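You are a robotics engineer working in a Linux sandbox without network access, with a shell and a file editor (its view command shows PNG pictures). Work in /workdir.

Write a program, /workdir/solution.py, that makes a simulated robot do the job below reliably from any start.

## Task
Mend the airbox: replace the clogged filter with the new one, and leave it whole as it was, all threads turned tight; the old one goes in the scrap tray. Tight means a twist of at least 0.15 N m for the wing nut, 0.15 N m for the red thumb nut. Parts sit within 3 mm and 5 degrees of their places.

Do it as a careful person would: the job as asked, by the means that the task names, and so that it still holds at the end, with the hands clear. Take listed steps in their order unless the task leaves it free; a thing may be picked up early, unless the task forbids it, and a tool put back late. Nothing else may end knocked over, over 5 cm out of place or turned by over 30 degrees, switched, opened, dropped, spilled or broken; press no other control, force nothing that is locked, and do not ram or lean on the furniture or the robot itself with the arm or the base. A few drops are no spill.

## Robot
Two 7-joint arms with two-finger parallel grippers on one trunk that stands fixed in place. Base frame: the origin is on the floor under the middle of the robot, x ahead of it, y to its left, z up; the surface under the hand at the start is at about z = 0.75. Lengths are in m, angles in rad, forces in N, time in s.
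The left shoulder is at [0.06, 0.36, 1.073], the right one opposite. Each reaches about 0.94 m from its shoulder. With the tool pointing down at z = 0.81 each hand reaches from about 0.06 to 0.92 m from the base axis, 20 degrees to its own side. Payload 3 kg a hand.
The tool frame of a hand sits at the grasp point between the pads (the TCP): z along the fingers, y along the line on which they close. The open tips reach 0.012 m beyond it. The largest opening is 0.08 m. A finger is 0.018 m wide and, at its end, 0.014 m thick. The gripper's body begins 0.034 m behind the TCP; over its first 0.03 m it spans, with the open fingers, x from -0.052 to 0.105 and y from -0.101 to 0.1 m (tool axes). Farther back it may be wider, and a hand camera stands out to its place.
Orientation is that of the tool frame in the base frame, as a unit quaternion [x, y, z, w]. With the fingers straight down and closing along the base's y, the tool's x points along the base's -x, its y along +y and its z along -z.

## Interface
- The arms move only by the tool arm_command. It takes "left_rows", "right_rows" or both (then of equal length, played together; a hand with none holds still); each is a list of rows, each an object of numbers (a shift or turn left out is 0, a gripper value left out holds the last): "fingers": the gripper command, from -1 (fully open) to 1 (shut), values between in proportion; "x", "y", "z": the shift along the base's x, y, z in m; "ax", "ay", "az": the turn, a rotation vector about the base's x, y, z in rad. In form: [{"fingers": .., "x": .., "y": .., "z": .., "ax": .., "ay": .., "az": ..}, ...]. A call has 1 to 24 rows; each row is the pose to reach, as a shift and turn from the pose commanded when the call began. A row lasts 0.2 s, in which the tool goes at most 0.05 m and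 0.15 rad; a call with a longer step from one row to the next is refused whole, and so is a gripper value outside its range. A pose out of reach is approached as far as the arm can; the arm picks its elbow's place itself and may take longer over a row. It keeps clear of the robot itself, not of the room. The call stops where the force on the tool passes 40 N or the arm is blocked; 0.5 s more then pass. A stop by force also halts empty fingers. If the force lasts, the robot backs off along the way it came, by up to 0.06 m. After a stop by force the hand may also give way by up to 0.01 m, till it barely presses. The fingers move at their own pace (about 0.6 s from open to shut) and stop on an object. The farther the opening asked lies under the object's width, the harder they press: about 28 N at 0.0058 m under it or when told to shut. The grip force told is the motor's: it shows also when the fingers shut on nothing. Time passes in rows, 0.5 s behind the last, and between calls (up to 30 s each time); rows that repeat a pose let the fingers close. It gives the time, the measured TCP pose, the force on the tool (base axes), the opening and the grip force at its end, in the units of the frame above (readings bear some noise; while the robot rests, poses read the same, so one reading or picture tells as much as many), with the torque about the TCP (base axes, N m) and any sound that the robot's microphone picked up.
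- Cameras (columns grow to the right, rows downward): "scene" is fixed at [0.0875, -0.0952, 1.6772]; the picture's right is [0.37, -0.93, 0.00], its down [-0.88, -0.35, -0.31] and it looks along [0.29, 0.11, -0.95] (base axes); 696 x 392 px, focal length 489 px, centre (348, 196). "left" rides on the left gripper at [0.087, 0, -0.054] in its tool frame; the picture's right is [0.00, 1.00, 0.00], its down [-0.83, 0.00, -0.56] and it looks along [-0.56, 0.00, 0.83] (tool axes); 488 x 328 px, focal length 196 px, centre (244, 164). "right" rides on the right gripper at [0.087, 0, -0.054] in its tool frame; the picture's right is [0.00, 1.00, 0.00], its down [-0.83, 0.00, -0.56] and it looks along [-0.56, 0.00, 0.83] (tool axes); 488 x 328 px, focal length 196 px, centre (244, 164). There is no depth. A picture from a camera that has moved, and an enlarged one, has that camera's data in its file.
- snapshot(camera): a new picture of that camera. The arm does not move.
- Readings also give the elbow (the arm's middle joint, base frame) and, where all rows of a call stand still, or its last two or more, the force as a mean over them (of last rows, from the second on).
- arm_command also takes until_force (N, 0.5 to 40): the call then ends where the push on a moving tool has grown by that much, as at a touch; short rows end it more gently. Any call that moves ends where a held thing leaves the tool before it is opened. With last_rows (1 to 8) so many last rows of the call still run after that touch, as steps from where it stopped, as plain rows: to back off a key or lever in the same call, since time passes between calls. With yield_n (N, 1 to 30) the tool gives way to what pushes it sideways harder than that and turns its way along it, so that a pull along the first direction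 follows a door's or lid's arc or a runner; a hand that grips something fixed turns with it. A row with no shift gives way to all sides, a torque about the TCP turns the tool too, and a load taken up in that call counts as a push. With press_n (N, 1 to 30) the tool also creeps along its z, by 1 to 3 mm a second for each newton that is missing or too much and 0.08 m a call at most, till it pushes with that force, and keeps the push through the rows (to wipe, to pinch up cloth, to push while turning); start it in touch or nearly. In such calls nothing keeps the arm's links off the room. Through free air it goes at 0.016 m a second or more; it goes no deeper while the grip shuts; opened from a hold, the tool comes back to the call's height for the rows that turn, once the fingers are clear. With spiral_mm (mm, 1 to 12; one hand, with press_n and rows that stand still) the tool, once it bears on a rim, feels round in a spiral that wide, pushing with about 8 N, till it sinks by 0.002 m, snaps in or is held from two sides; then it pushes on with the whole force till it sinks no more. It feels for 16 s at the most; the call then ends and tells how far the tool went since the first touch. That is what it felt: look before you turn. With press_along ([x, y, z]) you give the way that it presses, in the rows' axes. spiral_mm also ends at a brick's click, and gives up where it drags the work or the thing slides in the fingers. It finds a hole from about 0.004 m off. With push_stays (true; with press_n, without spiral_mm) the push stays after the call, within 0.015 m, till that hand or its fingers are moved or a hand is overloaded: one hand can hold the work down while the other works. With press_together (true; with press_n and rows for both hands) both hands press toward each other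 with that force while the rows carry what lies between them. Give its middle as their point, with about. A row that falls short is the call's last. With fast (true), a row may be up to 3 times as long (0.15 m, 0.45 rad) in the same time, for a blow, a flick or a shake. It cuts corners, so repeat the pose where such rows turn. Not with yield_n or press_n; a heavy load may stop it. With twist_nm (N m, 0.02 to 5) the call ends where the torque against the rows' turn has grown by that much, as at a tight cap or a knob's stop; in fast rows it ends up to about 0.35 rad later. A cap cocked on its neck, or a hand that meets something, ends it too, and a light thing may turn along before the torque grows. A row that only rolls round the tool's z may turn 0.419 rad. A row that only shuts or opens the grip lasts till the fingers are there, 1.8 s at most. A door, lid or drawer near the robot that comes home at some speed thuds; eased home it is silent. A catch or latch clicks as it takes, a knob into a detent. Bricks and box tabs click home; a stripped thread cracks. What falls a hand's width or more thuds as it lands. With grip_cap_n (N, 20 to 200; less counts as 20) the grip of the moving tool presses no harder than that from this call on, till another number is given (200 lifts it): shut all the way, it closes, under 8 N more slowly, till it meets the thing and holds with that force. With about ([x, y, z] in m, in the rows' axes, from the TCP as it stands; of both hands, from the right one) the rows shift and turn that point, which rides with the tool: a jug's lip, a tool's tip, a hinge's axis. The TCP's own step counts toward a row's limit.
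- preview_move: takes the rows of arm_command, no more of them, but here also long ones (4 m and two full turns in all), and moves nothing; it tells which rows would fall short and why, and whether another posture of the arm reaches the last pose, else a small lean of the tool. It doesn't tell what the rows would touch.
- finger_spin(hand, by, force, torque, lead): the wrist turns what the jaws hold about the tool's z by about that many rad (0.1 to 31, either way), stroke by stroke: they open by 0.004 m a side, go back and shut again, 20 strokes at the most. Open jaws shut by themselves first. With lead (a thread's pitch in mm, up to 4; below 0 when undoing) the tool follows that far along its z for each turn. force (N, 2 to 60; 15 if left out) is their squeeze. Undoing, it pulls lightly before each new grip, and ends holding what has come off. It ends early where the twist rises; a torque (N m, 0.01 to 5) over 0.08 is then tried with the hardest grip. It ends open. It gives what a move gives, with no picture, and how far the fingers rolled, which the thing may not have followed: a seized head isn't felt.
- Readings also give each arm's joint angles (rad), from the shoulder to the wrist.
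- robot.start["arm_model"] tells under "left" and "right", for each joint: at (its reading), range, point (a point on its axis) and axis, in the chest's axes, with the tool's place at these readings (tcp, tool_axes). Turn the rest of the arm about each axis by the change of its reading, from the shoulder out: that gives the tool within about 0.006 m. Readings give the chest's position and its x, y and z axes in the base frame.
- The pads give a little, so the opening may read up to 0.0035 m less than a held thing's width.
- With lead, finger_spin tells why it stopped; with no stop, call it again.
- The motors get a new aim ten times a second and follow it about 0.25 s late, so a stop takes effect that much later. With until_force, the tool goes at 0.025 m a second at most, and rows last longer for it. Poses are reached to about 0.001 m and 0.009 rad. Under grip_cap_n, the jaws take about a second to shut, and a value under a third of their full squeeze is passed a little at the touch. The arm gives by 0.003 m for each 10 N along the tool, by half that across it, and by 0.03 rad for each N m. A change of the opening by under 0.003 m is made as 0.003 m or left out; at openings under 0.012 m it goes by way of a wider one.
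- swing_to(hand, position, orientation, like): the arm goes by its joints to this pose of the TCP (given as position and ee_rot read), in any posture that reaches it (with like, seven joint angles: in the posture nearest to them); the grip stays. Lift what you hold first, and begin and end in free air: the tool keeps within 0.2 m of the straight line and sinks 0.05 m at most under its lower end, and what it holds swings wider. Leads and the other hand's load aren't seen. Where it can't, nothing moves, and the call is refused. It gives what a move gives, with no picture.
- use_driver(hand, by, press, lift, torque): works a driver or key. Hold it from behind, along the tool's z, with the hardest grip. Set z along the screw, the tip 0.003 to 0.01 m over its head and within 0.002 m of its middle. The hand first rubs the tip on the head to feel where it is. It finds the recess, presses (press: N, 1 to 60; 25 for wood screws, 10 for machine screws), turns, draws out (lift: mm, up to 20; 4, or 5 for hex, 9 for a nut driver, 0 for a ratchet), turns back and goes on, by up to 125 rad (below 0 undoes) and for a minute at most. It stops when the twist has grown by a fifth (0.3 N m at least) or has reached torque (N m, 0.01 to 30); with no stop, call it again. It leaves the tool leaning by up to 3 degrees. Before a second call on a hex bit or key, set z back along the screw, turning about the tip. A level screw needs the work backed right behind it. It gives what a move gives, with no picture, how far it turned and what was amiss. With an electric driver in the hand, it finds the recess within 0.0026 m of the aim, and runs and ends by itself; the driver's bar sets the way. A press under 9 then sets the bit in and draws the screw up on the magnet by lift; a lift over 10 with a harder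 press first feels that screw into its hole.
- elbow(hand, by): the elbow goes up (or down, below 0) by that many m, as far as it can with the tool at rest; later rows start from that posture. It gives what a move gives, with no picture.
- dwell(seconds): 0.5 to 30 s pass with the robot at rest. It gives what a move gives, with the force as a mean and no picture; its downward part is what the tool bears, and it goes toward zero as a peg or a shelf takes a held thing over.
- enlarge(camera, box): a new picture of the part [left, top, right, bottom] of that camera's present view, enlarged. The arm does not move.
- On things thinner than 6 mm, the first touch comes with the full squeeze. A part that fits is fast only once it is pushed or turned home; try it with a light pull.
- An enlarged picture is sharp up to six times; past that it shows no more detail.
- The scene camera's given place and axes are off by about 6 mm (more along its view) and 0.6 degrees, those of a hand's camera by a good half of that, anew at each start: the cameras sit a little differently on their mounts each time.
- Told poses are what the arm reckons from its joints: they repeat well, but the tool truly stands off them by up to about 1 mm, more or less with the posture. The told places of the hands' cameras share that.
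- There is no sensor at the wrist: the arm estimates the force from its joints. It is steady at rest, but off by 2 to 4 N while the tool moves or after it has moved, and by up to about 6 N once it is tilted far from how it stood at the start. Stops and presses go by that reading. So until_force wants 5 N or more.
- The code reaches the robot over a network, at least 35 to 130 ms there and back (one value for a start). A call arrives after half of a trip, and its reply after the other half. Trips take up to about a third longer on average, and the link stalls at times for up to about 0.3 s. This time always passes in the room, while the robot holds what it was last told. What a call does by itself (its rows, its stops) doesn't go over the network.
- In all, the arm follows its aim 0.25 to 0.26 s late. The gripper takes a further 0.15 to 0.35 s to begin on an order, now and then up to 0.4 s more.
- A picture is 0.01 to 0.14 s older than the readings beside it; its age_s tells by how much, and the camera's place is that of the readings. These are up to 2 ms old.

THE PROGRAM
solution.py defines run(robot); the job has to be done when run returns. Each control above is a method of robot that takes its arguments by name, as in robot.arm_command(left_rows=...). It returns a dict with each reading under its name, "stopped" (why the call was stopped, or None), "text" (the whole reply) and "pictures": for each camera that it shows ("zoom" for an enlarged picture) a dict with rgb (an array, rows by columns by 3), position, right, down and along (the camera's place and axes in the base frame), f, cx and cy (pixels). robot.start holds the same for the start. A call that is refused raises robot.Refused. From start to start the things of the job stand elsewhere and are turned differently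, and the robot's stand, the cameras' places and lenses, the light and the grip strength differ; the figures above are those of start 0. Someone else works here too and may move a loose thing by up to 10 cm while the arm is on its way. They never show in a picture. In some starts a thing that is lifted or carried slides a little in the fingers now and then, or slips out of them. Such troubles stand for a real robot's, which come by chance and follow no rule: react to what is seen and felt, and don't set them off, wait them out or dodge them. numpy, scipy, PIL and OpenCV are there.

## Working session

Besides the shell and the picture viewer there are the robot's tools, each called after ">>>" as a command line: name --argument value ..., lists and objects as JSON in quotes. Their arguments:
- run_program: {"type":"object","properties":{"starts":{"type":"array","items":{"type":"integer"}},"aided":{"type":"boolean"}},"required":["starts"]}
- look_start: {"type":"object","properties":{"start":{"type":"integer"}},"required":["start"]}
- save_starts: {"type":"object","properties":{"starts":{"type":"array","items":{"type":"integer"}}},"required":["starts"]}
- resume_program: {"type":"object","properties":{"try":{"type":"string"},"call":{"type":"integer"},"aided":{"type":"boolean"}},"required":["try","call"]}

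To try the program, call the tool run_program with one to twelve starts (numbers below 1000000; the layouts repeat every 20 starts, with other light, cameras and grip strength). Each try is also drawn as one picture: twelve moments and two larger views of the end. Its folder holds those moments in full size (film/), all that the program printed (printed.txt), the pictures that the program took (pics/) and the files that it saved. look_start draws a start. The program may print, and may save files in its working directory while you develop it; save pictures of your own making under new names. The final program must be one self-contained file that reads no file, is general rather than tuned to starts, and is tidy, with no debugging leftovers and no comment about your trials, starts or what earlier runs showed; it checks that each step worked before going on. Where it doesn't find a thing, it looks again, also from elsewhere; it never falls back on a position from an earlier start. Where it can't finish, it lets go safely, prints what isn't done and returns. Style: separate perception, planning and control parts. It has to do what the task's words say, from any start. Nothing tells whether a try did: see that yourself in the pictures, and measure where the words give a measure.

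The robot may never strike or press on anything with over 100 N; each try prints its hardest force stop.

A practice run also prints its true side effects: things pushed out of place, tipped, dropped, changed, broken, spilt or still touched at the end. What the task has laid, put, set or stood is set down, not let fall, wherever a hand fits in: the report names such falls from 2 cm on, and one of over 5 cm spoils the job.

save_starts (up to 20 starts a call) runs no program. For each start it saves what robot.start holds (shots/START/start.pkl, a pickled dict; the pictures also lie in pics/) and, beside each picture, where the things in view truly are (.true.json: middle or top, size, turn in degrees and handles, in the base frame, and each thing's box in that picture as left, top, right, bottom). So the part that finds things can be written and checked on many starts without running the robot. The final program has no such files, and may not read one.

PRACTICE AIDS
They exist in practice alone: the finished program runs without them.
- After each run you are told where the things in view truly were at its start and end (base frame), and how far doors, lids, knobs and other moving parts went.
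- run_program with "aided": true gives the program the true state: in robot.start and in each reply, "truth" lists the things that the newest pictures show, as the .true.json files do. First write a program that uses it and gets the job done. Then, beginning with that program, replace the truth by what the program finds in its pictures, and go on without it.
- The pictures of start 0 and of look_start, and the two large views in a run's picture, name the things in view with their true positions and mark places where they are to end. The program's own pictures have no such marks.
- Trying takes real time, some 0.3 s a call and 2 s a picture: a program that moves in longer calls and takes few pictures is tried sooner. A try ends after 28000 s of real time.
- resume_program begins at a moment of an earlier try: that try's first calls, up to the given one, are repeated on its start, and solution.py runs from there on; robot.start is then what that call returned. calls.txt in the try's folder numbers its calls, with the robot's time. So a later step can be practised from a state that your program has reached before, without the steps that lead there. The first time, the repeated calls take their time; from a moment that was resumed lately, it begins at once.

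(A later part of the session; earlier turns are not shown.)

View /workdir/runs/065_start168/film.png

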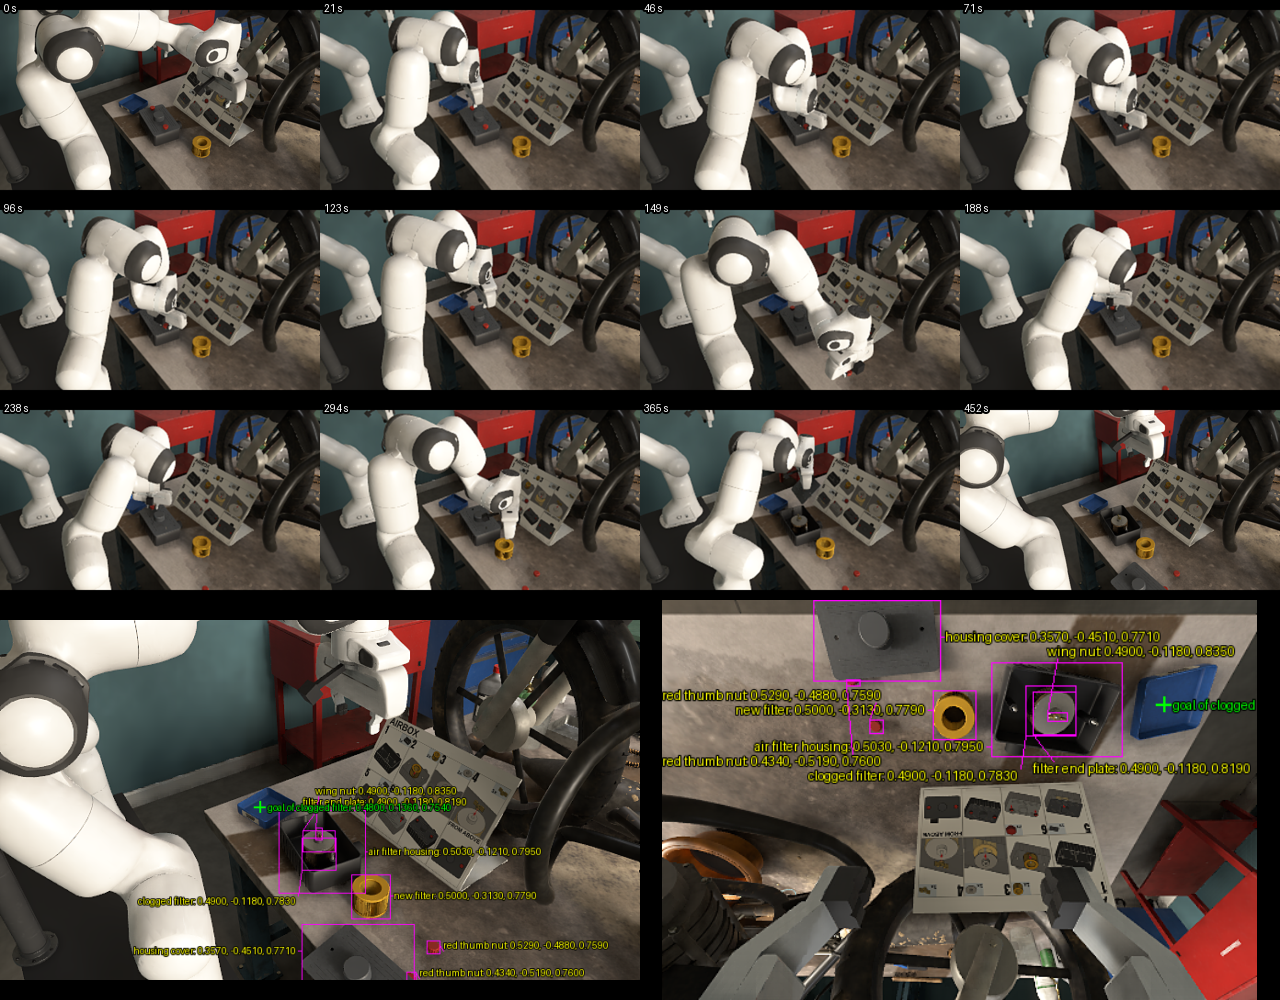

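```bash
cd /workdir; tail -45 runs/065_start168/calls.txt | cut -c1-200; sed -n 1,330p src/6_job.py
```

```text
219 363.0 s arm_command
220 364.2 s arm_command
221 365.3 s arm_command
222 366.5 s arm_command
223 367.4 s arm_command
224 367.5 s snapshot
225 367.5 s enlarge
226 369.5 s arm_command
227 370.8 s arm_command
228 371.5 s arm_command
229 373.2 s arm_command
230 374.5 s arm_command
231 376.3 s arm_command
232 378.9 s arm_command
233 381.4 s arm_command
234 382.6 s arm_command
235 382.6 s snapshot
236 382.7 s enlarge
237 384.4 s arm_command
238 386.4 s arm_command
239 388.7 s arm_command
240 389.9 s arm_command
241 391.2 s arm_command
242 392.8 s arm_command
243 393.7 s elbow
244 395.8 s arm_command
245 396.8 s elbow
246 396.9 s snapshot
247 396.9 s enlarge
248 399.5 s arm_command
249 402.2 s arm_command
250 402.3 s snapshot
251 402.3 s enlarge
252 405.1 s arm_command
253 407.9 s arm_command
254 408.7 s elbow
255 411.4 s arm_command
256 412.5 s elbow
257 412.5 s snapshot
258 412.6 s enlarge
259 445.1 s arm_command
260 446.2 s elbow
261 448.8 s arm_command
262 451.3 s arm_command
263 452.4 s elbow

# ----------------------------------------------------------------------------
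# Looking: where the camera goes, and what its pictures tell about the world
# ----------------------------------------------------------------------------

SURVEY = [(0.42, -0.2, 1.1, 0, 0.3), (0.42, 0.03, 1.1, 0, 0.3), (0.36, -0.1, 1.15, 0, 0.15), (0.48, 0.12, 1.1, 0.5, 0.3),
          (0.4, -0.18, 1.12, -0.5, 0.3)]
SEEN = 0.48  # the least likeness of a thing that is really there


class Eyes:
    def __init__(self, camera, pilot):
        self.camera, self.pilot, self.arm, self.world = camera, pilot, pilot.arm, pilot.world

    def view(self):
        world, tool = self.world, self.arm.pose
        riders = [(fingers_model(self.arm.opening), tool)]
        if world.held:
            riders.append((world.held.model, tool * world.hold))
        return self.camera.view(riders, [(thing.model, pose) for thing, pose in world.obstacles()])

    def survey(self):
        """Find the closed box, calibrate the camera on it, and find all else on the bench."""
        arm, world = self.arm, self.world
        for count in (2, 5, 5):
            arm.move(np.r_[arm.aim.p[:2], 1.12, 0, 0])
            views = []
            for place in SURVEY[:count]:
                arm.move(place)
                views.append(self.view())
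            box, score = find_closed_box(world.cover.model, views)
            if score > SEEN and self.calibrate_on(box, views) and self.find_surroundings(views):
                for part in world.parts:
                    if part is not world.new_filter:
                        world.put_inside(part)
                return
        raise Failure("the airbox and the things round it were not all found")

    def calibrate_on(self, box, far_views):
        arm, world = self.arm, self.world
        views = {0: list(far_views), 1: [], 2: []}
        for y, z, quarters in ((0, 0.18, 0), (0, 0.09, 0), (0, 0.09, 2), (0, 0.09, 1), (STUD_Y, 0.07, 0), (-STUD_Y, 0.07, 0)):
            yaw = box.yaw + quarters * np.pi / 2
            if abs(yaw - arm.aim_yaw) > 1:
                arm.roll(yaw)
            arm.move(np.r_[box.apply((0, y, z)), yaw, 0])
            view = self.view()
            views[quarters] += [view, self.camera.close_up(view, box.apply((0, 0, 0.02)), 0.045)]
        error, box, score = calibrate(views[0], views[2], views[1], world.cover.model, box)
        note("calibrated", error.p * 1000, score)
        if score > 0.27:
            self.camera.error, world.housing.pose = error, box.moved((0, 0, -RIM))
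        return score > 0.27

    def find_surroundings(self, views):
        world, box = self.world, self.world.housing.pose
        tray, tray_score = find_coloured(world.tray.model, views, BENCH)
        new_filter, filter_score = find_coloured(world.new_filter.model, views, BENCH)
        if min(tray_score, filter_score) < SEEN:
            return False
        corner, corner_score = find_bench_corner(views, box, tray)
        leaflet, leaflet_score = search(world.leaflet.model, views, Pose(box.p + (0.28, 0, 0)), 0.18, 0.35)
        note("surroundings", tray_score, filter_score, corner_score, leaflet_score)
        if corner_score < 0.12 or leaflet_score < 0.25:
            return False
        world.tray.pose, world.new_filter.pose, world.corner, world.leaflet.pose = tray, new_filter, corner, leaflet
        return True

    def close_ups(self, view, thing, pose):
        """The view, with enlarged pictures of what tells most about the thing's place."""
        world = self.world
        if thing is world.housing:
            balls = [(pose.apply((0, y, 0.076)), 0.02) for y in (-STUD_Y, STUD_Y)]
        elif thing is world.cover:
            balls = [(pose.apply((0, 0, 0.02)), 0.04)]
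        else:
            balls = [(pose.apply((0, 0, 0.7 * thing.model.height)), thing.model.radius + 0.008)] * (thing is not world.tray)
        return [view] + [self.camera.close_up(view, *ball) for ball in balls if view.shows(ball[0])]

    def sight(self, thing, view=None, span=0.012, swing=0.35):
        """Look for the thing on its level, near where it is thought to be, and note its pose. True if it is seen."""
        world, view = self.world, view or self.view()

        def stud_unseen(pose):
            tips = pose.apply([(0, y, SIDE_STUD_TOP) for y in (-STUD_Y, STUD_Y)])
            return float(thing is world.housing and not view.sample(view.clear(), tips).all())

        def near(views, guess):
            return search(thing.model, views, guess, 0.004, 0.003 / thing.model.radius, 0.0005)

        wide = search(thing.model, [view], thing.pose, span, np.pi if thing is world.wing_nut else swing, handicap=stud_unseen)
        pose, score = max(wide, near([view], thing.pose), key=lambda f: f[1])
        if score > 0.2:
            pose, score = near(self.close_ups(view, thing, pose), pose)
        note("sight", thing, pose, score)
        unmoved = np.linalg.norm(pose.p - thing.pose.p) < 0.003 and abs(wrap(pose.yaw - thing.pose.yaw)) < 0.03
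        seen = score > SEEN - 0.12 * unmoved
        if seen:
            world.update(thing, pose)
        return seen

    def locate(self, thing, view=None):
        """Update the thing's pose. True if it was where it was thought to be, so that the hand has not moved."""
        if self.sight(thing, view):
            return True
        self.hunt(thing)
        return False

    def check_box(self):
        """See where the box stands now."""
        box = self.world.housing.pose
        self.pilot.travel((*box.apply((0.02, 0, 0.17)), box.yaw, 0))
        if not self.sight(self.world.box, span=0.02):
            self.hunt(self.world.box)

    def hunt(self, thing):
        """Look from several places for a thing that is not where it was, or may not lie as it did."""
        world = self.world
        note("HUNT", thing)
        print(f"Looking for the {thing.name}.")
        if thing in (world.box, world.housing, world.tray):
            found = self.hunt_standing(thing)
        elif thing in world.inside:
            found = self.hunt_standing(world.box) and self.examine(thing, thing.middle) or self.hunt_part(thing)
        else:
            found = self.hunt_part(thing)
        if not found:
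            raise Lost(thing, "was not found")

    def hunt_standing(self, thing):
        """For a thing that can only have been shifted and turned on the bench."""
        return any(self.sight(thing, view, 0.13, np.pi) for view in self.views_of(thing, thing.middle, (0.19, 0.24)))

    def hunt_part(self, part):
        """For a part that may lie anywhere and anyhow."""
        tried = []
        for point, count in plan_search(self.world, part):
            views = list(islice(self.views_of(part, point, (0.2, 0.25)), count))
            for clue, axis in (self.colour_clues if part.model.tint else self.shape_clues)(part, views, point):
                if sum(np.linalg.norm(clue - other) < 0.016 + 0.3 * part.model.radius for other in tried) < 2:
                    tried.append(clue)
                    if self.examine(part, clue, axis):
                        return True
        return False

    def views_of(self, thing, point, heights, axis=UP):
        """Views down on the point, from one side after the other."""
        places = plan_lookouts(self.world, thing, point, heights, axis)[:6]
        with suppress(Blocked):
            while places:
                del places[:self.pilot.travel_to_any(places) + 1]
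                yield self.view()

    def patches(self, part, view, z):
        """Places on the level z where the view shows patches of the part's colour that nothing known accounts for."""
        known = [(thing.model, pose) for thing, pose in self.world.obstacles(part) if thing is not self.world.tray]
        area = np.pi * part.model.radius ** 2
        return blobs(view, part.model.tint, z, 0.04 * area, 4 * area, known)

    def sees_in_housing(self, part):
        """Does the floor of the open housing show the part's colour, seen from over either end?"""
        world = self.world
        for y in (-0.05, 0.05):
            box = world.housing.pose
            self.pilot.travel((*box.apply((0.04, y, 0.17)), box.yaw, 0))
            patches = self.patches(part, self.view(), BENCH + 0.012)
            note("inside", part, [box.local(p).round(3).tolist() for p in patches], peek=True)
            if any(map(world.over_box, patches)):
                return True
        return False

    def colour_clues(self, part, views, point):
        """Where the views, which look at the point, show the part's colour: guesses at its middle and axis, likeliest first."""
        world = self.world
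        for view in views:
            clues = [clue for place in self.patches(part, view, BENCH + part.model.middle[2])
                     for clue in world.rests_in_line(view.pose.p, place, part)]
            note("clues", part, np.round(clues, 3).tolist(), peek=True)
            clues = sorted((c for c in clues if world.has_room_for(part, c)), key=lambda c: np.linalg.norm(c - point))
            yield from product(clues[:3], [UP])

    def shape_clues(self, part, views, point):
        """The same by the part's edges: flat on the bench, leaning on something, on its seat, or on top of other things."""
        world, model = self.world, part.model.detailed
        flat, leaning = ([model.grounded(pose, BENCH) for pose in model.lying_at(point, rests)]
                         for rests in (model.rests[:1], model.rests[1:]))
        seated = model.lying_at(world.seat(part).p + model.middle, model.rests[:1])
        on_top = np.arange(0.012, world.top_near(point, model.radius + 0.04, part) - BENCH + 0.013, 0.01)
        for guesses, span, heights in ((flat, 0.16, [0.002]), (seated, 0.09, [0, 0.008, 0.016]), (leaning, 0.12, [0.002]),
                                       (flat, 0.09, on_top)):
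            if any(view.shows(guesses[0].p) for view in views):
                pose, score = search_lying(model, views, guesses, span, heights, 0.004, partial(world.could_lie, part))
                note("clues", part, pose, pose.tilt, span, score, peek=True)
                if score > 0.25:
                    yield pose.apply(model.middle), pose.R[:, 2]

    def examine(self, part, point, axis=UP):
        """Look at the point from several sides for the part, however it lies, and note its pose. True if it is there."""
        world, model, views, marks = self.world, part.model.detailed, [], []
        span, sure = 0.012 + 0.3 * model.radius, 0.6 if model.tint else 0.44 if part is world.cover else 0.53
        heights = model.radius + np.array([0.08, 0.12, 0.17])
        for view in islice(self.views_of(part, point, heights, axis), 2 if model.tint else 3):
            patches = self.patches(part, view, point[2]) if part.small else []
            marks.append(next((p for p in patches if np.linalg.norm(p - point) < 0.05), point))
            radius = model.radius + span + np.linalg.norm(marks[-1] - point) / 2
            views.append(self.camera.close_up(view, (marks[-1] + point) / 2, radius))
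        if not views:
            return False
        seen, miss = crossing([view.pose.p for view in views], marks)
        if len(views) > 1 and miss < 0.005 and np.linalg.norm(seen - point) < 0.06:
            point = np.r_[seen[:2], max(seen[2], BENCH + 0.006)]
        for _ in range(2):
            pose, score = search_lying(model, views, model.lying_at(point, model.rests), span, np.linspace(-0.6, 0.6, 9) * span,
                                       max(0.0015, model.radius / 30), partial(world.could_lie, part))
            note("examined", part, pose, pose.tilt, point.round(4).tolist(), score)
            if score < 0.7 * sure or np.abs(pose.apply(model.middle) - point).max() < 0.5 * span:
                break
            point = pose.apply(model.middle)
        if score < sure - 0.08 * (part.small and abs(model.lowest(pose) - BENCH) < 0.005):
            return False
        if pose.tilt < 0.15:
            flat = Pose.level(*pose.p[:2], BENCH if abs(pose.p[2] - BENCH) < 0.003 else pose.p[2], pose.yaw)
            flat = refine(model, flat, views, ON_A_LEVEL if model.symmetry else ON_A_LEVEL_ROUND, 0.001)
            if likeness(model, flat, views)[0] > score - 0.04:
                pose = flat
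        elif part.small:
            pose = model.settled(pose)
        world.found(part, pose)
        return True

    def measure_hold(self, view):
        """Find how the part lies in the fingers. True if it is seen there."""
        world, tool = self.world, self.arm.pose
        part = world.held
        views = self.close_ups(view, part, tool * world.hold)
        rolls = (-0.15, 0, 0.15) if part is world.wing_nut else [0]
        for span in (0.006, 0.016):
            pose, score = search_in_hand(part.model, views, tool, world.hold, rolls, span)
            note("hold", part, pose, score, tool.inverse() * pose)
            if score > SEEN:
                world.hold = tool.inverse() * pose
                return True
        return False

    def measure_stud(self, view, tip):
        pose, score = search(stud_model(), [self.camera.close_up(view, tip, 0.01)], Pose(tip), 0.003, step=0.0003)
        note("stud", (pose.p - tip) * 1000, score)
        return pose.p if score > SEEN else tip

    def rise_of(self, nut):
        """How far the nut stands over its seat, seen from over it and after a quarter turn; None if it is not on its stud."""
        arm, seat = self.arm, Pose((*nut.pose.p[:2], self.world.seat(nut).p[2]), nut.pose.R)
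        views = self.close_ups(self.view(), nut, seat)
        arm.roll(arm.aim_yaw + np.copysign(np.pi / 2, arm.middle_yaw - arm.aim_yaw))
        views += self.close_ups(self.view(), nut, seat)
        pose, score = search_on_stud(nut.model, views, seat, np.pi / 2)
        note("rise", nut, pose, score, pose.p[2] - seat.p[2])
        if score < SEEN or np.linalg.norm((pose.p - self.world.seat(nut).p)[:2]) > 0.004:
            return None
        nut.pose = pose
        return pose.p[2] - seat.p[2]


# ----------------------------------------------------------------------------
# Handling: taking parts, setting them down and fitting them
# ----------------------------------------------------------------------------

ASKEW = 0.17  # a box that has turned by more is put back


class Hand:
    """Takes parts from where they were last seen, and sets them down by feel."""

    def __init__(self, pilot):
        self.pilot, self.arm, self.world = pilot, pilot.arm, pilot.world
        self.in_doubt = False  # whether the held part may lie in the fingers otherwise than thought

    def hover_over(self, part, failed=()):
        """Bring the hand to a little short of the best grip that it can get to. Gives that grip."""
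        grips = [place for place, _ in plan_grips(self.world, part, failed)[:GRIPS_TRIED]]
        if not grips:
            raise Failure(f"the {part.name} lies where the hand cannot get at it")
        return grips[self.pilot.travel_to_any([backed(grip, HOVER) for grip in grips])]

    def close_in(self, grip):
        """Go on to the grip with the fingers ready. True if the hand got there; else it has gone back."""
        arm = self.arm
        if arm.roll(grip[3]) and arm.move(backed(grip, 0.022), step=0.005, until_force=8):
            arm.settle_on(grip, step=0.004, until_force=8)
        if np.linalg.norm(arm.pose.p - grip[:3]) < 0.003:
            return True
        arm.move(backed(grip, HOVER))
        return False

    def grasp(self, part):
        """Grip the part and lift it clear. True if it is in the fingers; else the hand has gone back."""
        arm, world = self.arm, self.world
        if not self.pilot.seize(part, part.widths):
            arm.back_off(HOVER)
            return False
        under_studs = BENCH + MIDDLE_STUD_TOP - part.model.lowest(part.pose)
        lift = max(0.025, (under_studs + 0.012) * world.over_box(part.pose.p))
        self.in_doubt = part.pose.tilt > 0.15 or abs(arm.opening - part.width) > 0.0035
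        world.take(part, gripped(part, arm.pose.inverse() * part.pose))
        self.pilot.checked(arm.back_off(lift, step=0.012))
        return True

    def let_go(self, level):
        """Open the fingers and rise. The part is taken to stand upright on the level, where it was left."""
        arm, world = self.arm, self.world
        part, pose = world.held, arm.pose * world.hold
        part.pose, world.held = Pose.level(*pose.p[:2], level, pose.yaw), None
        arm.grip(0.008 if part.spread else max(part.ready, arm.opening + 0.01))
        arm.rise(HOVER)

    def gap_over(self, level):
        return self.world.held.model.lowest(self.arm.pose * self.world.hold) - level

    def press_down(self, level):
        """Lower the held part until it bears. Gives how far it then is over the level."""
        arm, checked = self.arm, self.pilot.checked
        if self.gap_over(level) < 0.006 or checked(arm.rise(0.004 - self.gap_over(level), 0.005, until_force=7)):
            checked(arm.rise(-0.0045 - self.gap_over(level), 0.0013, until_force=6))
        return self.gap_over(level)

    def set_down(self, point, yaw, leans=LEANS, tolerance=0.004):
        """Set the held part down on the point. True if it bore at just that height."""
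        arm, world = self.arm, self.world
        self.pilot.travel(raised(setting_place(world.held, world.hold, point, yaw, leans), 0.035))
        gap = self.press_down(point[2])
```

```bash
cd /workdir && sed -n 330,909p src/6_job.py | cut -c1-140 | head -330
```

```text
        gap = self.press_down(point[2])
        if gap > tolerance:
            self.pilot.checked(arm.rise(0.01))
            gap = self.press_down(point[2])
        note("down", world.held, gap, arm.place.round(3).tolist(), (arm.pose * world.hold).tilt)
        if gap > tolerance:
            self.pilot.checked(arm.rise(HOVER))
            raise Blocked
        self.let_go(point[2])
        return gap < 0.004

    def park(self, avoid=()):
        """Set the held part down on a free spot. True if it stands there."""
        world, tried = self.world, []
        part = world.held
        while len(tried) < 4 and (spot := plan_parking(world, [*avoid, *tried])):
            try:
                return self.set_down(*spot, tolerance=0.004 + 0.007 * (len(tried) + self.in_doubt))
            except Blocked:
                if world.held is None:
                    raise
                tried.append((spot[0], 0.07))
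        raise Failure(f"there is no room to put the {part.name} down")

    def lay_flat(self, plate, grip, hold):
        """Take the plate, which stands on edge, by its top; stand it on a free spot, and lower it there onto its back."""
        arm, world, pilot = self.arm, self.world, self.pilot
        arm.grip(ROUND_WALL)
        pilot.travel(raised(grip, HOVER))
        note("pinch", plate, grip.round(3).tolist())
        if not self.close_in(grip):
            return
        if not pilot.seize(plate, (0.001, 0.006)):
            arm.rise(HOVER)
            return
        world.take(plate, hold)
        pilot.checked(arm.rise(BENCH + MIDDLE_STUD_TOP + 0.012 - plate.model.lowest(arm.pose * hold), 0.008))
        if not (way := plan_laying(world)):
            raise Failure(f"there is no room to lay the {plate.name} down")
        pilot.travel(raised(way[0], 0.02))
        self.press_down(BENCH)
        note("stood", plate, self.gap_over(BENCH), arm.opening, peek=True)
        world.held, plate.pose = None, Pose(np.r_[(way[0] + way[1])[:2] / 2, BENCH])
        arm.grip(ROUND_WALL)
        arm.move(way[1], step=0.006, until_force=12)
        arm.rise(HOVER)
        note("laid", plate, peek=True)

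    def turn_over(self, plate, start, grip):
        """Take the plate that stands on its boss to a free spot; after a leaning grip it is left to sink onto its back."""
        arm, world, pilot = self.arm, self.world, self.pilot
        arm.grip(FULL_OPENING)
        pilot.travel(backed(start, HOVER))
        note("rim", plate, grip.round(3).tolist())
        if not (self.close_in(start) and arm.move(grip, step=0.004, until_force=8) and pilot.seize(plate, (0.06, 0.0795))):
            arm.move(backed(start, HOVER))
            return
        world.take(plate, arm.pose.inverse() * plate.pose)
        self.in_doubt = True
        pilot.checked(arm.back_off(0.03))
        self.park()

    def withdraw(self):
        """Set down what the hand still holds, and take the hand clear."""
        arm, world = self.arm, self.world
        if world.held:
            with suppress(Failure, Slipped):
                self.park()
        if world.held:
            arm.rise(BENCH - arm.pose.p[2], 0.005, until_force=7)
            self.let_go(BENCH)
        elif arm.squeeze > 10:
            arm.grip(arm.opening + 0.012)
        if world.corner is None or not self.pilot.try_travel(RESTS[arm.side]):
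            arm.rise(max(BENCH + 0.24 - arm.pose.p[2], 0), until_force=15)

    def fetch(self, part):
        """Bring the part to where the other hand, which waits meanwhile, gets at it."""
        world = self.world
        other, world.side = world.side, self.arm.side
        try:
            self.arm.grip(part.ready)
            if self.close_in(self.hover_over(part)) and self.grasp(part):
                if part in world.nuts:  # this hand does not look, so it leaves standing a nut up to the other
                    world.hold = part.usual_hold()
                self.park()
        except Slipped:
            self.let_go(BENCH)
        finally:
            self.withdraw()
            world.side = other


class Handler(Hand):
    """The working hand, which looks before and after all that it does. Its helper is the other hand."""

    def __init__(self, eyes, helper):
        super().__init__(eyes.pilot)
        self.eyes, self.helper = eyes, helper

    def make_room(self, part):
        """While the hand cannot get at the part: lay it flat, move a neighbour aside, or have the helper fetch it."""
        for room in (0.11, 0.15, 0.19, 0.22):
            if can_get_at(self.world, part):
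                return
            tilt = part.pose.tilt * (part is self.world.plate)
            if STEEP < tilt < 2 and (pinch := plan_pinch(self.world, part)):
                self.lay_flat(part, *pinch)
                self.eyes.hunt(part)
            elif tilt > 2 and (rim_grip := plan_rim_grip(self.world, part)):
                self.turn_over(part, *rim_grip)
            elif self.world.over_box(part.middle):
                raise Lost(part, "lies in the box, where the fingers do not get at it")
            elif other := in_the_way(self.world, part):
                note("MAKE ROOM", other)
                self.set_aside(other, [(part.middle, room + other.model.radius)])
            else:
                note("MAKE ROOM helper")
                self.pilot.travel(RESTS[self.arm.side])
                self.helper.fetch(part)
                self.eyes.hunt(part)

    def reach_for(self, part, failed, roll=0.0):
        """Find the part and bring the open fingers round it. Gives the grip; those that do not work are added to the failed."""
        arm, eyes, hunted = self.arm, self.eyes, bool(failed)
        for _ in range(6):
            self.make_room(part)
            if abs(arm.opening - part.ready) > 0.003:
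                arm.grip(part.ready)
            if arm.askew:
                self.pilot.start_afresh()
            self.hover_over(part, failed)
            if part.pose.tilt > 0.05 or eyes.sight(part) or hunted:
                grip = self.hover_over(part, failed) + (0, 0, 0, roll, 0)
                note("grip", part, grip.round(3).tolist())
                if self.close_in(grip):
                    return grip
                failed.append(grip)
            eyes.hunt(part)
            hunted = True
        raise Failure(f"the hand did not get round the {part.name}")

    def pick(self, part):
        failed = []
        for _ in range(4):
            grip = self.reach_for(part, failed)
            if self.grasp(part):
                return
            failed.append(grip)
            self.eyes.hunt(part)
        raise Failure(f"the {part.name} could not be gripped")

    def set_down(self, point, yaw, leans=LEANS, tolerance=0.004):
        """Set the held part down on the point, and see how it lies. True if it stands there as it was set."""
        world, eyes = self.world, self.eyes
        part = world.held
        self.pilot.travel(raised(setting_place(part, world.hold, point, yaw, leans), HOVER))
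        sure = eyes.measure_hold(eyes.view()) and not self.in_doubt and abs(upright_pitch(world.hold)) < 0.3
        if super().set_down(point, yaw, leans, tolerance) and sure:
            return eyes.locate(part)
        if not eyes.examine(part, part.middle):
            eyes.hunt(part)
        return False

    def scrap(self):
        """Set the held part into the tray. True if it is seen in there."""
        world, eyes = self.world, self.eyes
        part, tray = world.held, world.tray
        for _ in range(4):
            self.pilot.travel((*tray.pose.p[:2], BENCH + 0.11, 0, 0))
            try:
                if eyes.locate(tray):
                    self.set_down(tray.pose.p + 0.004 * UP, 0.0)
                    eyes.locate(tray)
                    return world.in_tray(part)
            except Blocked:
                if world.held is None:
                    raise
        raise Failure(f"the {part.name} does not go into the tray")

    def empty_housing(self):
        """Tip out what lies on the housing's floor, and stand the housing back. Gives the point poured on."""
        arm, pilot = self.arm, self.pilot
        if not (plan := plan_pouring(self.world)):
            raise Failure("there is no room to empty the housing")
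        grip, way, point = plan
        note("pour", grip, [place.round(3).tolist() for place in way], point)
        arm.grip(ROUND_WALL)
        pilot.travel(backed(grip, HOVER))
        if self.close_in(grip):
            arm.grip(0.0)
            pilot.follow(way)
            arm.wait(1.5)
            note("poured", self.world.wing_nut, arm.place, arm.pose.R[:, 2], arm.joints, peek=True)
            if arm.opening < 0.002:
                raise Failure("the housing has slipped out of the fingers")
            if pilot.follow(way[-2::-1]) and arm.move(raised(grip, 0.025)):
                arm.rise(-0.028, 0.003, until_force=9)
            arm.grip(ROUND_WALL)
            arm.back_off(HOVER)
        return point

    def put_box_back(self, home):
        """Slide the closed box back by its knob if it has turned away from that pose."""
        arm, world = self.arm, self.world
        if abs(wrap(home.yaw - world.housing.pose.yaw)) > ASKEW:
            grip, box = self.reach_for(world.cover, []), world.housing.pose
            arm.grip(0.0)
            arm.move(grip + np.r_[home.p - box.p, wrap(home.yaw - box.yaw), 0], step=0.005, until_force=15)
            arm.grip(world.cover.ready)
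            arm.rise(HOVER)
            world.update(world.housing, Pose.level(*arm.pose.p, box.yaw + arm.yaw - grip[3]))
            note("put back", np.degrees([home.yaw, box.yaw]).round())
            self.eyes.check_box()

    def aim_at_stud(self):
        """Bring the held part over its stud, and measure both. Gives the stud's tip, or None if the part hides too much."""
        world, eyes = self.world, self.eyes
        part = world.held
        for _ in range(5):
            box = world.housing.pose
            over = world.stud_tip(part) + (box.R @ (0.08, 0, 0.05) if part is world.cover else 0.025 * UP)
            self.pilot.travel((*over + world.hold.p[2] * UP, box.yaw, 0))
            view = eyes.view()
            if not eyes.sight(world.box, view):
                if part is world.cover:
                    return None
                eyes.hunt(world.box)
            elif abs(wrap(world.housing.pose.yaw - box.yaw)) < 0.1:
                eyes.measure_hold(view)
                tip = world.stud_tip(part)
                return eyes.measure_stud(view, tip) if part in world.nuts else tip
        raise Failure("the box does not stay in its place")

    def fit(self, level):
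        """Put the held part over its stud and lower it to the level. False if it does not go on as it is held."""
        arm, world, checked = self.arm, self.world, self.pilot.checked
        part = world.held
        for spiral in (0.0015, 0.0025, 0.0035):
            tip = self.aim_at_stud() if fit_for_stud(part, world.hold) else None
            if tip is None or not fit_for_stud(part, world.hold):
                return False
            yaw = world.housing.pose.yaw - wrap((Pose(R=DOWN) * world.hold).yaw, np.pi) * (part is world.cover)
            place = setting_place(part, world.hold, tip, yaw)
            checked(arm.move(raised(place, 0.018)))
            entered = (checked(arm.move(raised(place, 0.009), until_force=8))
                       and checked(arm.settle_on(raised(place, 0.003), until_force=8))
                       and checked(arm.settle_on(raised(place, -0.004), until_force=6, step=0.0015)))
            gap = self.press_down(level) if entered else self.gap_over(level)
            note("fit", part, gap, (arm.pose.p - place[:3])[:2] * 1000)
            if gap > 0.002:
                checked(arm.feel_in(spiral))
                gap = self.gap_over(level) if self.gap_over(level) < 0.002 else self.press_down(level)
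                note("felt", part, gap, (arm.pose.p - place[:3])[:2] * 1000)
            if -0.0035 < gap < 0.002:
                return True
            checked(arm.rise(place[2] + 0.015 - arm.aim.p[2], 0.01))
        return False

    def install(self):
        """Fit the held part, or else set it aside to take it afresh. True if it is seen in its place."""
        world, eyes = self.world, self.eyes
        part = world.held
        level = world.seat(part).p[2] + LOOSE * (part in world.nuts)
        if self.in_doubt or not self.fit(level):
            self.in_doubt = True
            self.park()
            eyes.check_box()
            return False
        self.let_go(level)
        world.put_inside(part, part.pose)
        if part in world.nuts and eyes.rise_of(part) is None:
            eyes.hunt(part)
        elif part not in world.nuts:
            eyes.locate(part)
        return part in world.inside and abs(part.pose.p[2] - level) < 0.003

    def carry(self, part, deliver, good_enough=lambda: False):
        """Take the part and deliver it; take it again where that fails, unless it has come to lie well enough."""
        for _ in range(10):
            try:
                self.pick(part)
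                if deliver():
                    return
            except Slipped:
                note("SLIPPED", part, self.arm.pose.p, peek=True)
                self.let_go(BENCH)
                self.eyes.hunt(part)
            if good_enough():
                return
        raise Failure(f"the {part.name} could not be put in its place")

    def set_aside(self, part, avoid=()):
        self.carry(part, partial(self.park, avoid), partial(lies_aside, self.world, part, avoid))


# ----------------------------------------------------------------------------
# Threads
# ----------------------------------------------------------------------------

PITCH = 0.001 / (2 * np.pi)  # metres that a nut travels for each radian
LOOSE = 0.0062  # how high a nut lies over its seat when it is off the thread
SEATED = 0.0035  # the most that a seated nut may seem to stand over its seat
TIGHT = 0.15


class Spanner:
    """Turns nuts with the fingers. The box stands loose on the bench, so the hand leans on it while it twists hard."""

    def __init__(self, handler):
        self.handler, self.eyes, self.arm, self.world = handler, handler.eyes, handler.arm, handler.world

    def reach(self, nut):
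        """Bring the fingers round the nut. The wing nut is turned by its hub, with the wings between the fingers."""
        self.handler.reach_for(nut, [], np.pi / 2 * nut.flat_sided)

    def grip_point(self, nut, rise):
        return np.r_[nut.pose.p[:2], self.world.seat(nut).p[2] + nut.grip_z + np.clip(rise, 0, LOOSE)]

    def stroke(self, nut, way):
        """The hand's yaw at the start of the next stroke, and its sweep; way is 1 to undo, -1 to do up."""
        arm = self.arm
        if not nut.flat_sided:
            return arm.middle_yaw - 2 * way, 4.0 * way
        start = arm.middle_yaw - 0.8 * way
        start += wrap(arm.aim_yaw - start, np.pi)
        return start, arm.middle_yaw + way * np.pi / 2 - start

    def leave(self, nut):
        """Let go of the nut, and see where the box and the nut now are.
```

```bash
cd /workdir && sed -n 660,909p src/6_job.py
```

```text
        Gives its rise, which is endless if it is off its stud.
        """
        arm = self.arm
        arm.grip(nut.ready)
        arm.rise(HOVER)
        yaw = arm.aim_yaw + np.pi / 2
        self.eyes.check_box()
        nut.pose = Pose.level(*nut.pose.p, yaw)
        for _ in range(3):
            self.handler.hover_over(nut)
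            rise = self.eyes.rise_of(nut)
            if rise is not None:
                return rise
            self.eyes.hunt(nut)
            if nut not in self.world.inside:
                return np.inf
        raise Failure(f"the {nut.name} is not seen on its stud")

    def pull(self):
        """The force that it takes to raise the gripped nut a little."""
        arm = self.arm
        before = arm.push
        arm.rise(0.004, 0.002)
        force = before - arm.push
        arm.rise(-0.004, 0.002)
        return force

    def unscrew(self, nut):
        """Turn the nut through the thread's whole length, until it looks and feels loose on its stud."""
        arm = self.arm
        for attempt in range(4):
            self.reach(nut)
            rise, (start, sweep) = 0.0, self.stroke(nut, 1)
            going = (arm.regrip(nut.ready, self.grip_point(nut, rise), start)
                     and arm.twist_through([0.0] + steps(0, 0.6, 0.08) + steps(0.6, sweep, 0.3), 15))
            arm.ease_off()
            while going and (rise := rise + sweep * PITCH) < LOOSE + 6 * PITCH:
                start, sweep = self.stroke(nut, 1)
                going = arm.regrip(nut.ready, self.grip_point(nut, rise + 2 * PITCH), start, sweep)
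            pull = self.pull() if going else np.inf
            note("pull", nut, pull)
            if self.leave(nut) > LOOSE - 0.002 and (pull < 5 + 0.5 * attempt or nut not in self.world.inside):
                return
        raise Failure(f"the {nut.name} does not come loose")

    def run_down(self, nut, rise, until):
        """Spin the free nut down to that rise, or until it resists. False if a stroke was stopped."""
        arm, felt = self.arm, []
        while rise > until + 0.3 * PITCH and not (len(felt) > 2 and min(felt[-2:]) > np.median(felt[:-2]) + 0.18):
            start, sweep = self.stroke(nut, -1)
            sweep = max(sweep, (until - rise) / PITCH)
            point = self.grip_point(nut, rise - 2 * PITCH)
            if rise < LOOSE - 2 * PITCH:
                going = arm.regrip(nut.ready, point, start, sweep, lean=4)
            else:
                going = arm.regrip(nut.ready, point, start) and arm.twist_through([0.0] + steps(0, sweep, 0.25), 6)
            if not going:
                return False
            rise += sweep * PITCH
            felt.append(arm.felt_twist())
        note("spun", nut, np.round(felt, 2).tolist(), arm.push)
        arm.ease_off()
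        return True

    def idle_twists(self, nut):
        """What the twist reads while the open hand rolls as it does in tightening."""
        arm, felt = self.arm, []
        arm.grip(nut.ready)
        for _ in range(6):
            arm.twist_through([-0.08] * 2)
            felt.append(arm.felt_twist())
        arm.roll(arm.aim_yaw + 0.48)
        return felt

    def take_hold(self, nut, rise):
        """Grip the nut afresh for tightening. Gives how far the hand can then roll."""
        self.arm.ease_off()
        start, sweep = self.stroke(nut, -1)
        self.arm.regrip(nut.ready, self.grip_point(nut, rise), start)
        return 0.4 - sweep

    def tighten(self, nut, rise):
        """Turn the nut in small steps until it resists. Gives the twist that it then bears."""
        arm, idle = self.arm, self.idle_twists(nut)
        felt, twists, zero, left = [], np.zeros(4), np.median(idle), 0.0
        while rise > -8 * PITCH and np.sum(twists > 0.1) < 20 and twists[-4:].mean() < (0.27 if nut.flat_sided else 0.19):
            if left <= 0:
                left = self.take_hold(nut, rise)
            angle = 0.07 if twists[-1] > 0.08 else 0.14
            if not arm.twist_through([-angle] * 2, 11):
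                break
            rise, left = rise - angle * PITCH, left - angle
            felt.append(arm.felt_twist())
            zero = np.median(idle + felt[:-8])
            twists = np.r_[np.zeros(4), felt - zero]
            note("step", nut, rise / PITCH, twists[-1], arm.twist, arm.push, arm.pose.p[2], peek=twists[-1] > 0.08)
            if arm.pose.p[2] < self.grip_point(nut, rise)[2] - 0.002:
                if not nut.flat_sided and twists[-3:].mean() > 0.08:
                    break
                left = 0.0
        twist = twists[-4:].mean()
        if not nut.flat_sided and twist < 0.26:
            twist = max(twist, self.wring(nut, zero))
        arm.ease_off()
        return twist

    def wring(self, nut, zero):
        """The last of the turn for a round nut.

        The pads pass on more twist the less the hand leans, and most in a brisk roll.
        """
        arm, twists = self.arm, []
        self.take_hold(nut, 0.0)
        for lean in (8, 7, 6, 5, 4, 3, 3):
            arm.twist_through([-0.08] * 2, lean)
            twists.append(arm.felt_twist() - zero)
            note("step", nut, 99.0, twists[-1], arm.twist, arm.push, arm.pose.p[2], peek=True)
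            if len(twists) > 3 and np.mean(twists[-4:]) > 0.25:
                break
        else:
            arm.twist_through([-0.25] * 2, 4)
            note("brisk", nut)
        return np.mean(twists[-4:])

    def screw_down(self, nut):
        """Gives the twist that the nut was tightened to, or None if it has to be put on its stud again."""
        rise, margin = LOOSE, 3.5 * PITCH
        for _ in range(4):
            self.reach(nut)
            twist = self.tighten(nut, min(rise, margin)) if self.run_down(nut, rise, margin) else 0.0
            note("done", nut, twist, peek=True)
            rise, margin = max(self.leave(nut), 0.0), 16 * PITCH
            if nut not in self.world.inside:
                return None
            if twist > TIGHT + 0.02:
                if rise < SEATED:
                    return twist
                self.unscrew(nut)
                return None
        if rise > SEATED:
            raise Failure(f"the {nut.name} does not screw down")
        return twist


# ----------------------------------------------------------------------------
# The job
# ----------------------------------------------------------------------------


class Job:
    """The right hand does the work; the left one waits aside until it has to fetch something."""

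    def __init__(self, robot):
        self.robot, self.world = robot, World()
        right, left = (Pilot(Arm(robot, side), self.world) for side in ("right", "left"))
        self.handler = Handler(Eyes(Camera(robot, "right"), right), Hand(left))
        self.spanner = Spanner(self.handler)
        self.undone = []

    def get_ready(self):
        """Take the left arm out of the way, and look the bench over."""
        left = self.handler.helper.arm
        left.move(np.r_[left.aim.p[:2], RESTS["left"][2], left.aim_yaw, 0])
        left.move(RESTS["left"])
        self.handler.eyes.survey()

    def take_off(self, part):
        if part in self.world.nuts:
            self.spanner.unscrew(part)
        self.handler.set_aside(part)

    def scrap(self, part):
        self.handler.carry(part, self.handler.scrap)

    def put_on(self, part):
        self.handler.carry(part, self.handler.install)

    def screw_on(self, nut):
        for _ in range(3):
            self.put_on(nut)
            home = self.world.housing.pose
            twist = self.spanner.screw_down(nut)
            if nut in self.world.thumb_nuts:
                self.handler.put_box_back(home)
            if twist is not None:
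                print(f"The {nut.name} bears {twist:.2f} N m.")
                if twist < TIGHT:
                    self.undone.append(f"tighten the {nut.name}")
                return
        raise Failure(f"the {nut.name} does not take its thread")

    def recover(self, nut):
        """Find a nut that may have fallen into the housing, which holds nothing else by now; if so, pour it out."""
        handler = self.handler
        for _ in range(3):
            handler.eyes.check_box()
            if not handler.eyes.sees_in_housing(nut):
                return handler.eyes.hunt(nut)
            nut.pose = Pose(handler.empty_housing())
        raise Failure(f"the {nut.name} does not come out of the housing")

    def steps_off(self, parts):
        """Steps, as (what is to be done, how), that take the parts off the box."""
        return [(f"put the {part.name} in the tray", partial(self.scrap, part)) if part is self.world.old_filter else
                (f"take off the {part.name}", partial(self.take_off, part)) for part in parts]

    def steps_on(self):
        """The steps that make the box whole."""
        world = self.world
        return [(f"fit the {part.name}", partial(self.screw_on if part in world.nuts else self.put_on, part))
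                for part in (world.new_filter, world.plate, world.wing_nut, world.cover, *world.thumb_nuts)]

    def steps(self):
        world = self.world
        off = (*world.thumb_nuts, world.cover, world.wing_nut, world.plate, world.old_filter)
        return [("find the parts", self.get_ready), *self.steps_off(off), *self.steps_on()]

    def steps_after_losing(self, nut):
        """The steps that are left when the nut may lie in the open box: all else has to come out first."""
        world = self.world
        world.inside = [part for part in world.inside if part is not nut]
        off = [part for part in (world.plate, world.old_filter, world.new_filter) if part in world.inside]
        return [*self.steps_off(off), (f"recover the {nut.name}", partial(self.recover, nut)), *self.steps_on()]

    def run(self):
        world, to_do, losses = self.world, self.steps(), 0
        try:
            while to_do:
                note("STEP", 13 - len(to_do))
                try:
                    to_do[0][1]()
                    del to_do[0]
                    if world.old_filter not in world.inside and not world.in_tray(world.old_filter):  # it had to make room
                        to_do = self.steps_off([world.old_filter]) + to_do
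                except Lost as loss:
                    if loss.thing is not world.wing_nut or (losses := losses + 1) > 2:
                        raise
                    to_do = self.steps_after_losing(loss.thing)
        except Exception as trouble:
            note("TROUBLE", traceback.format_exc())
            print(f"Stopped: {trouble}.")
        self.undone += [words for words, _ in to_do]
        print(f"Not done: {'; '.join(self.undone)}." if self.undone else "The airbox is mended.")
        with suppress(Failure, self.robot.Refused):
            self.handler.withdraw()


def run(robot):
    Job(robot).run()
```

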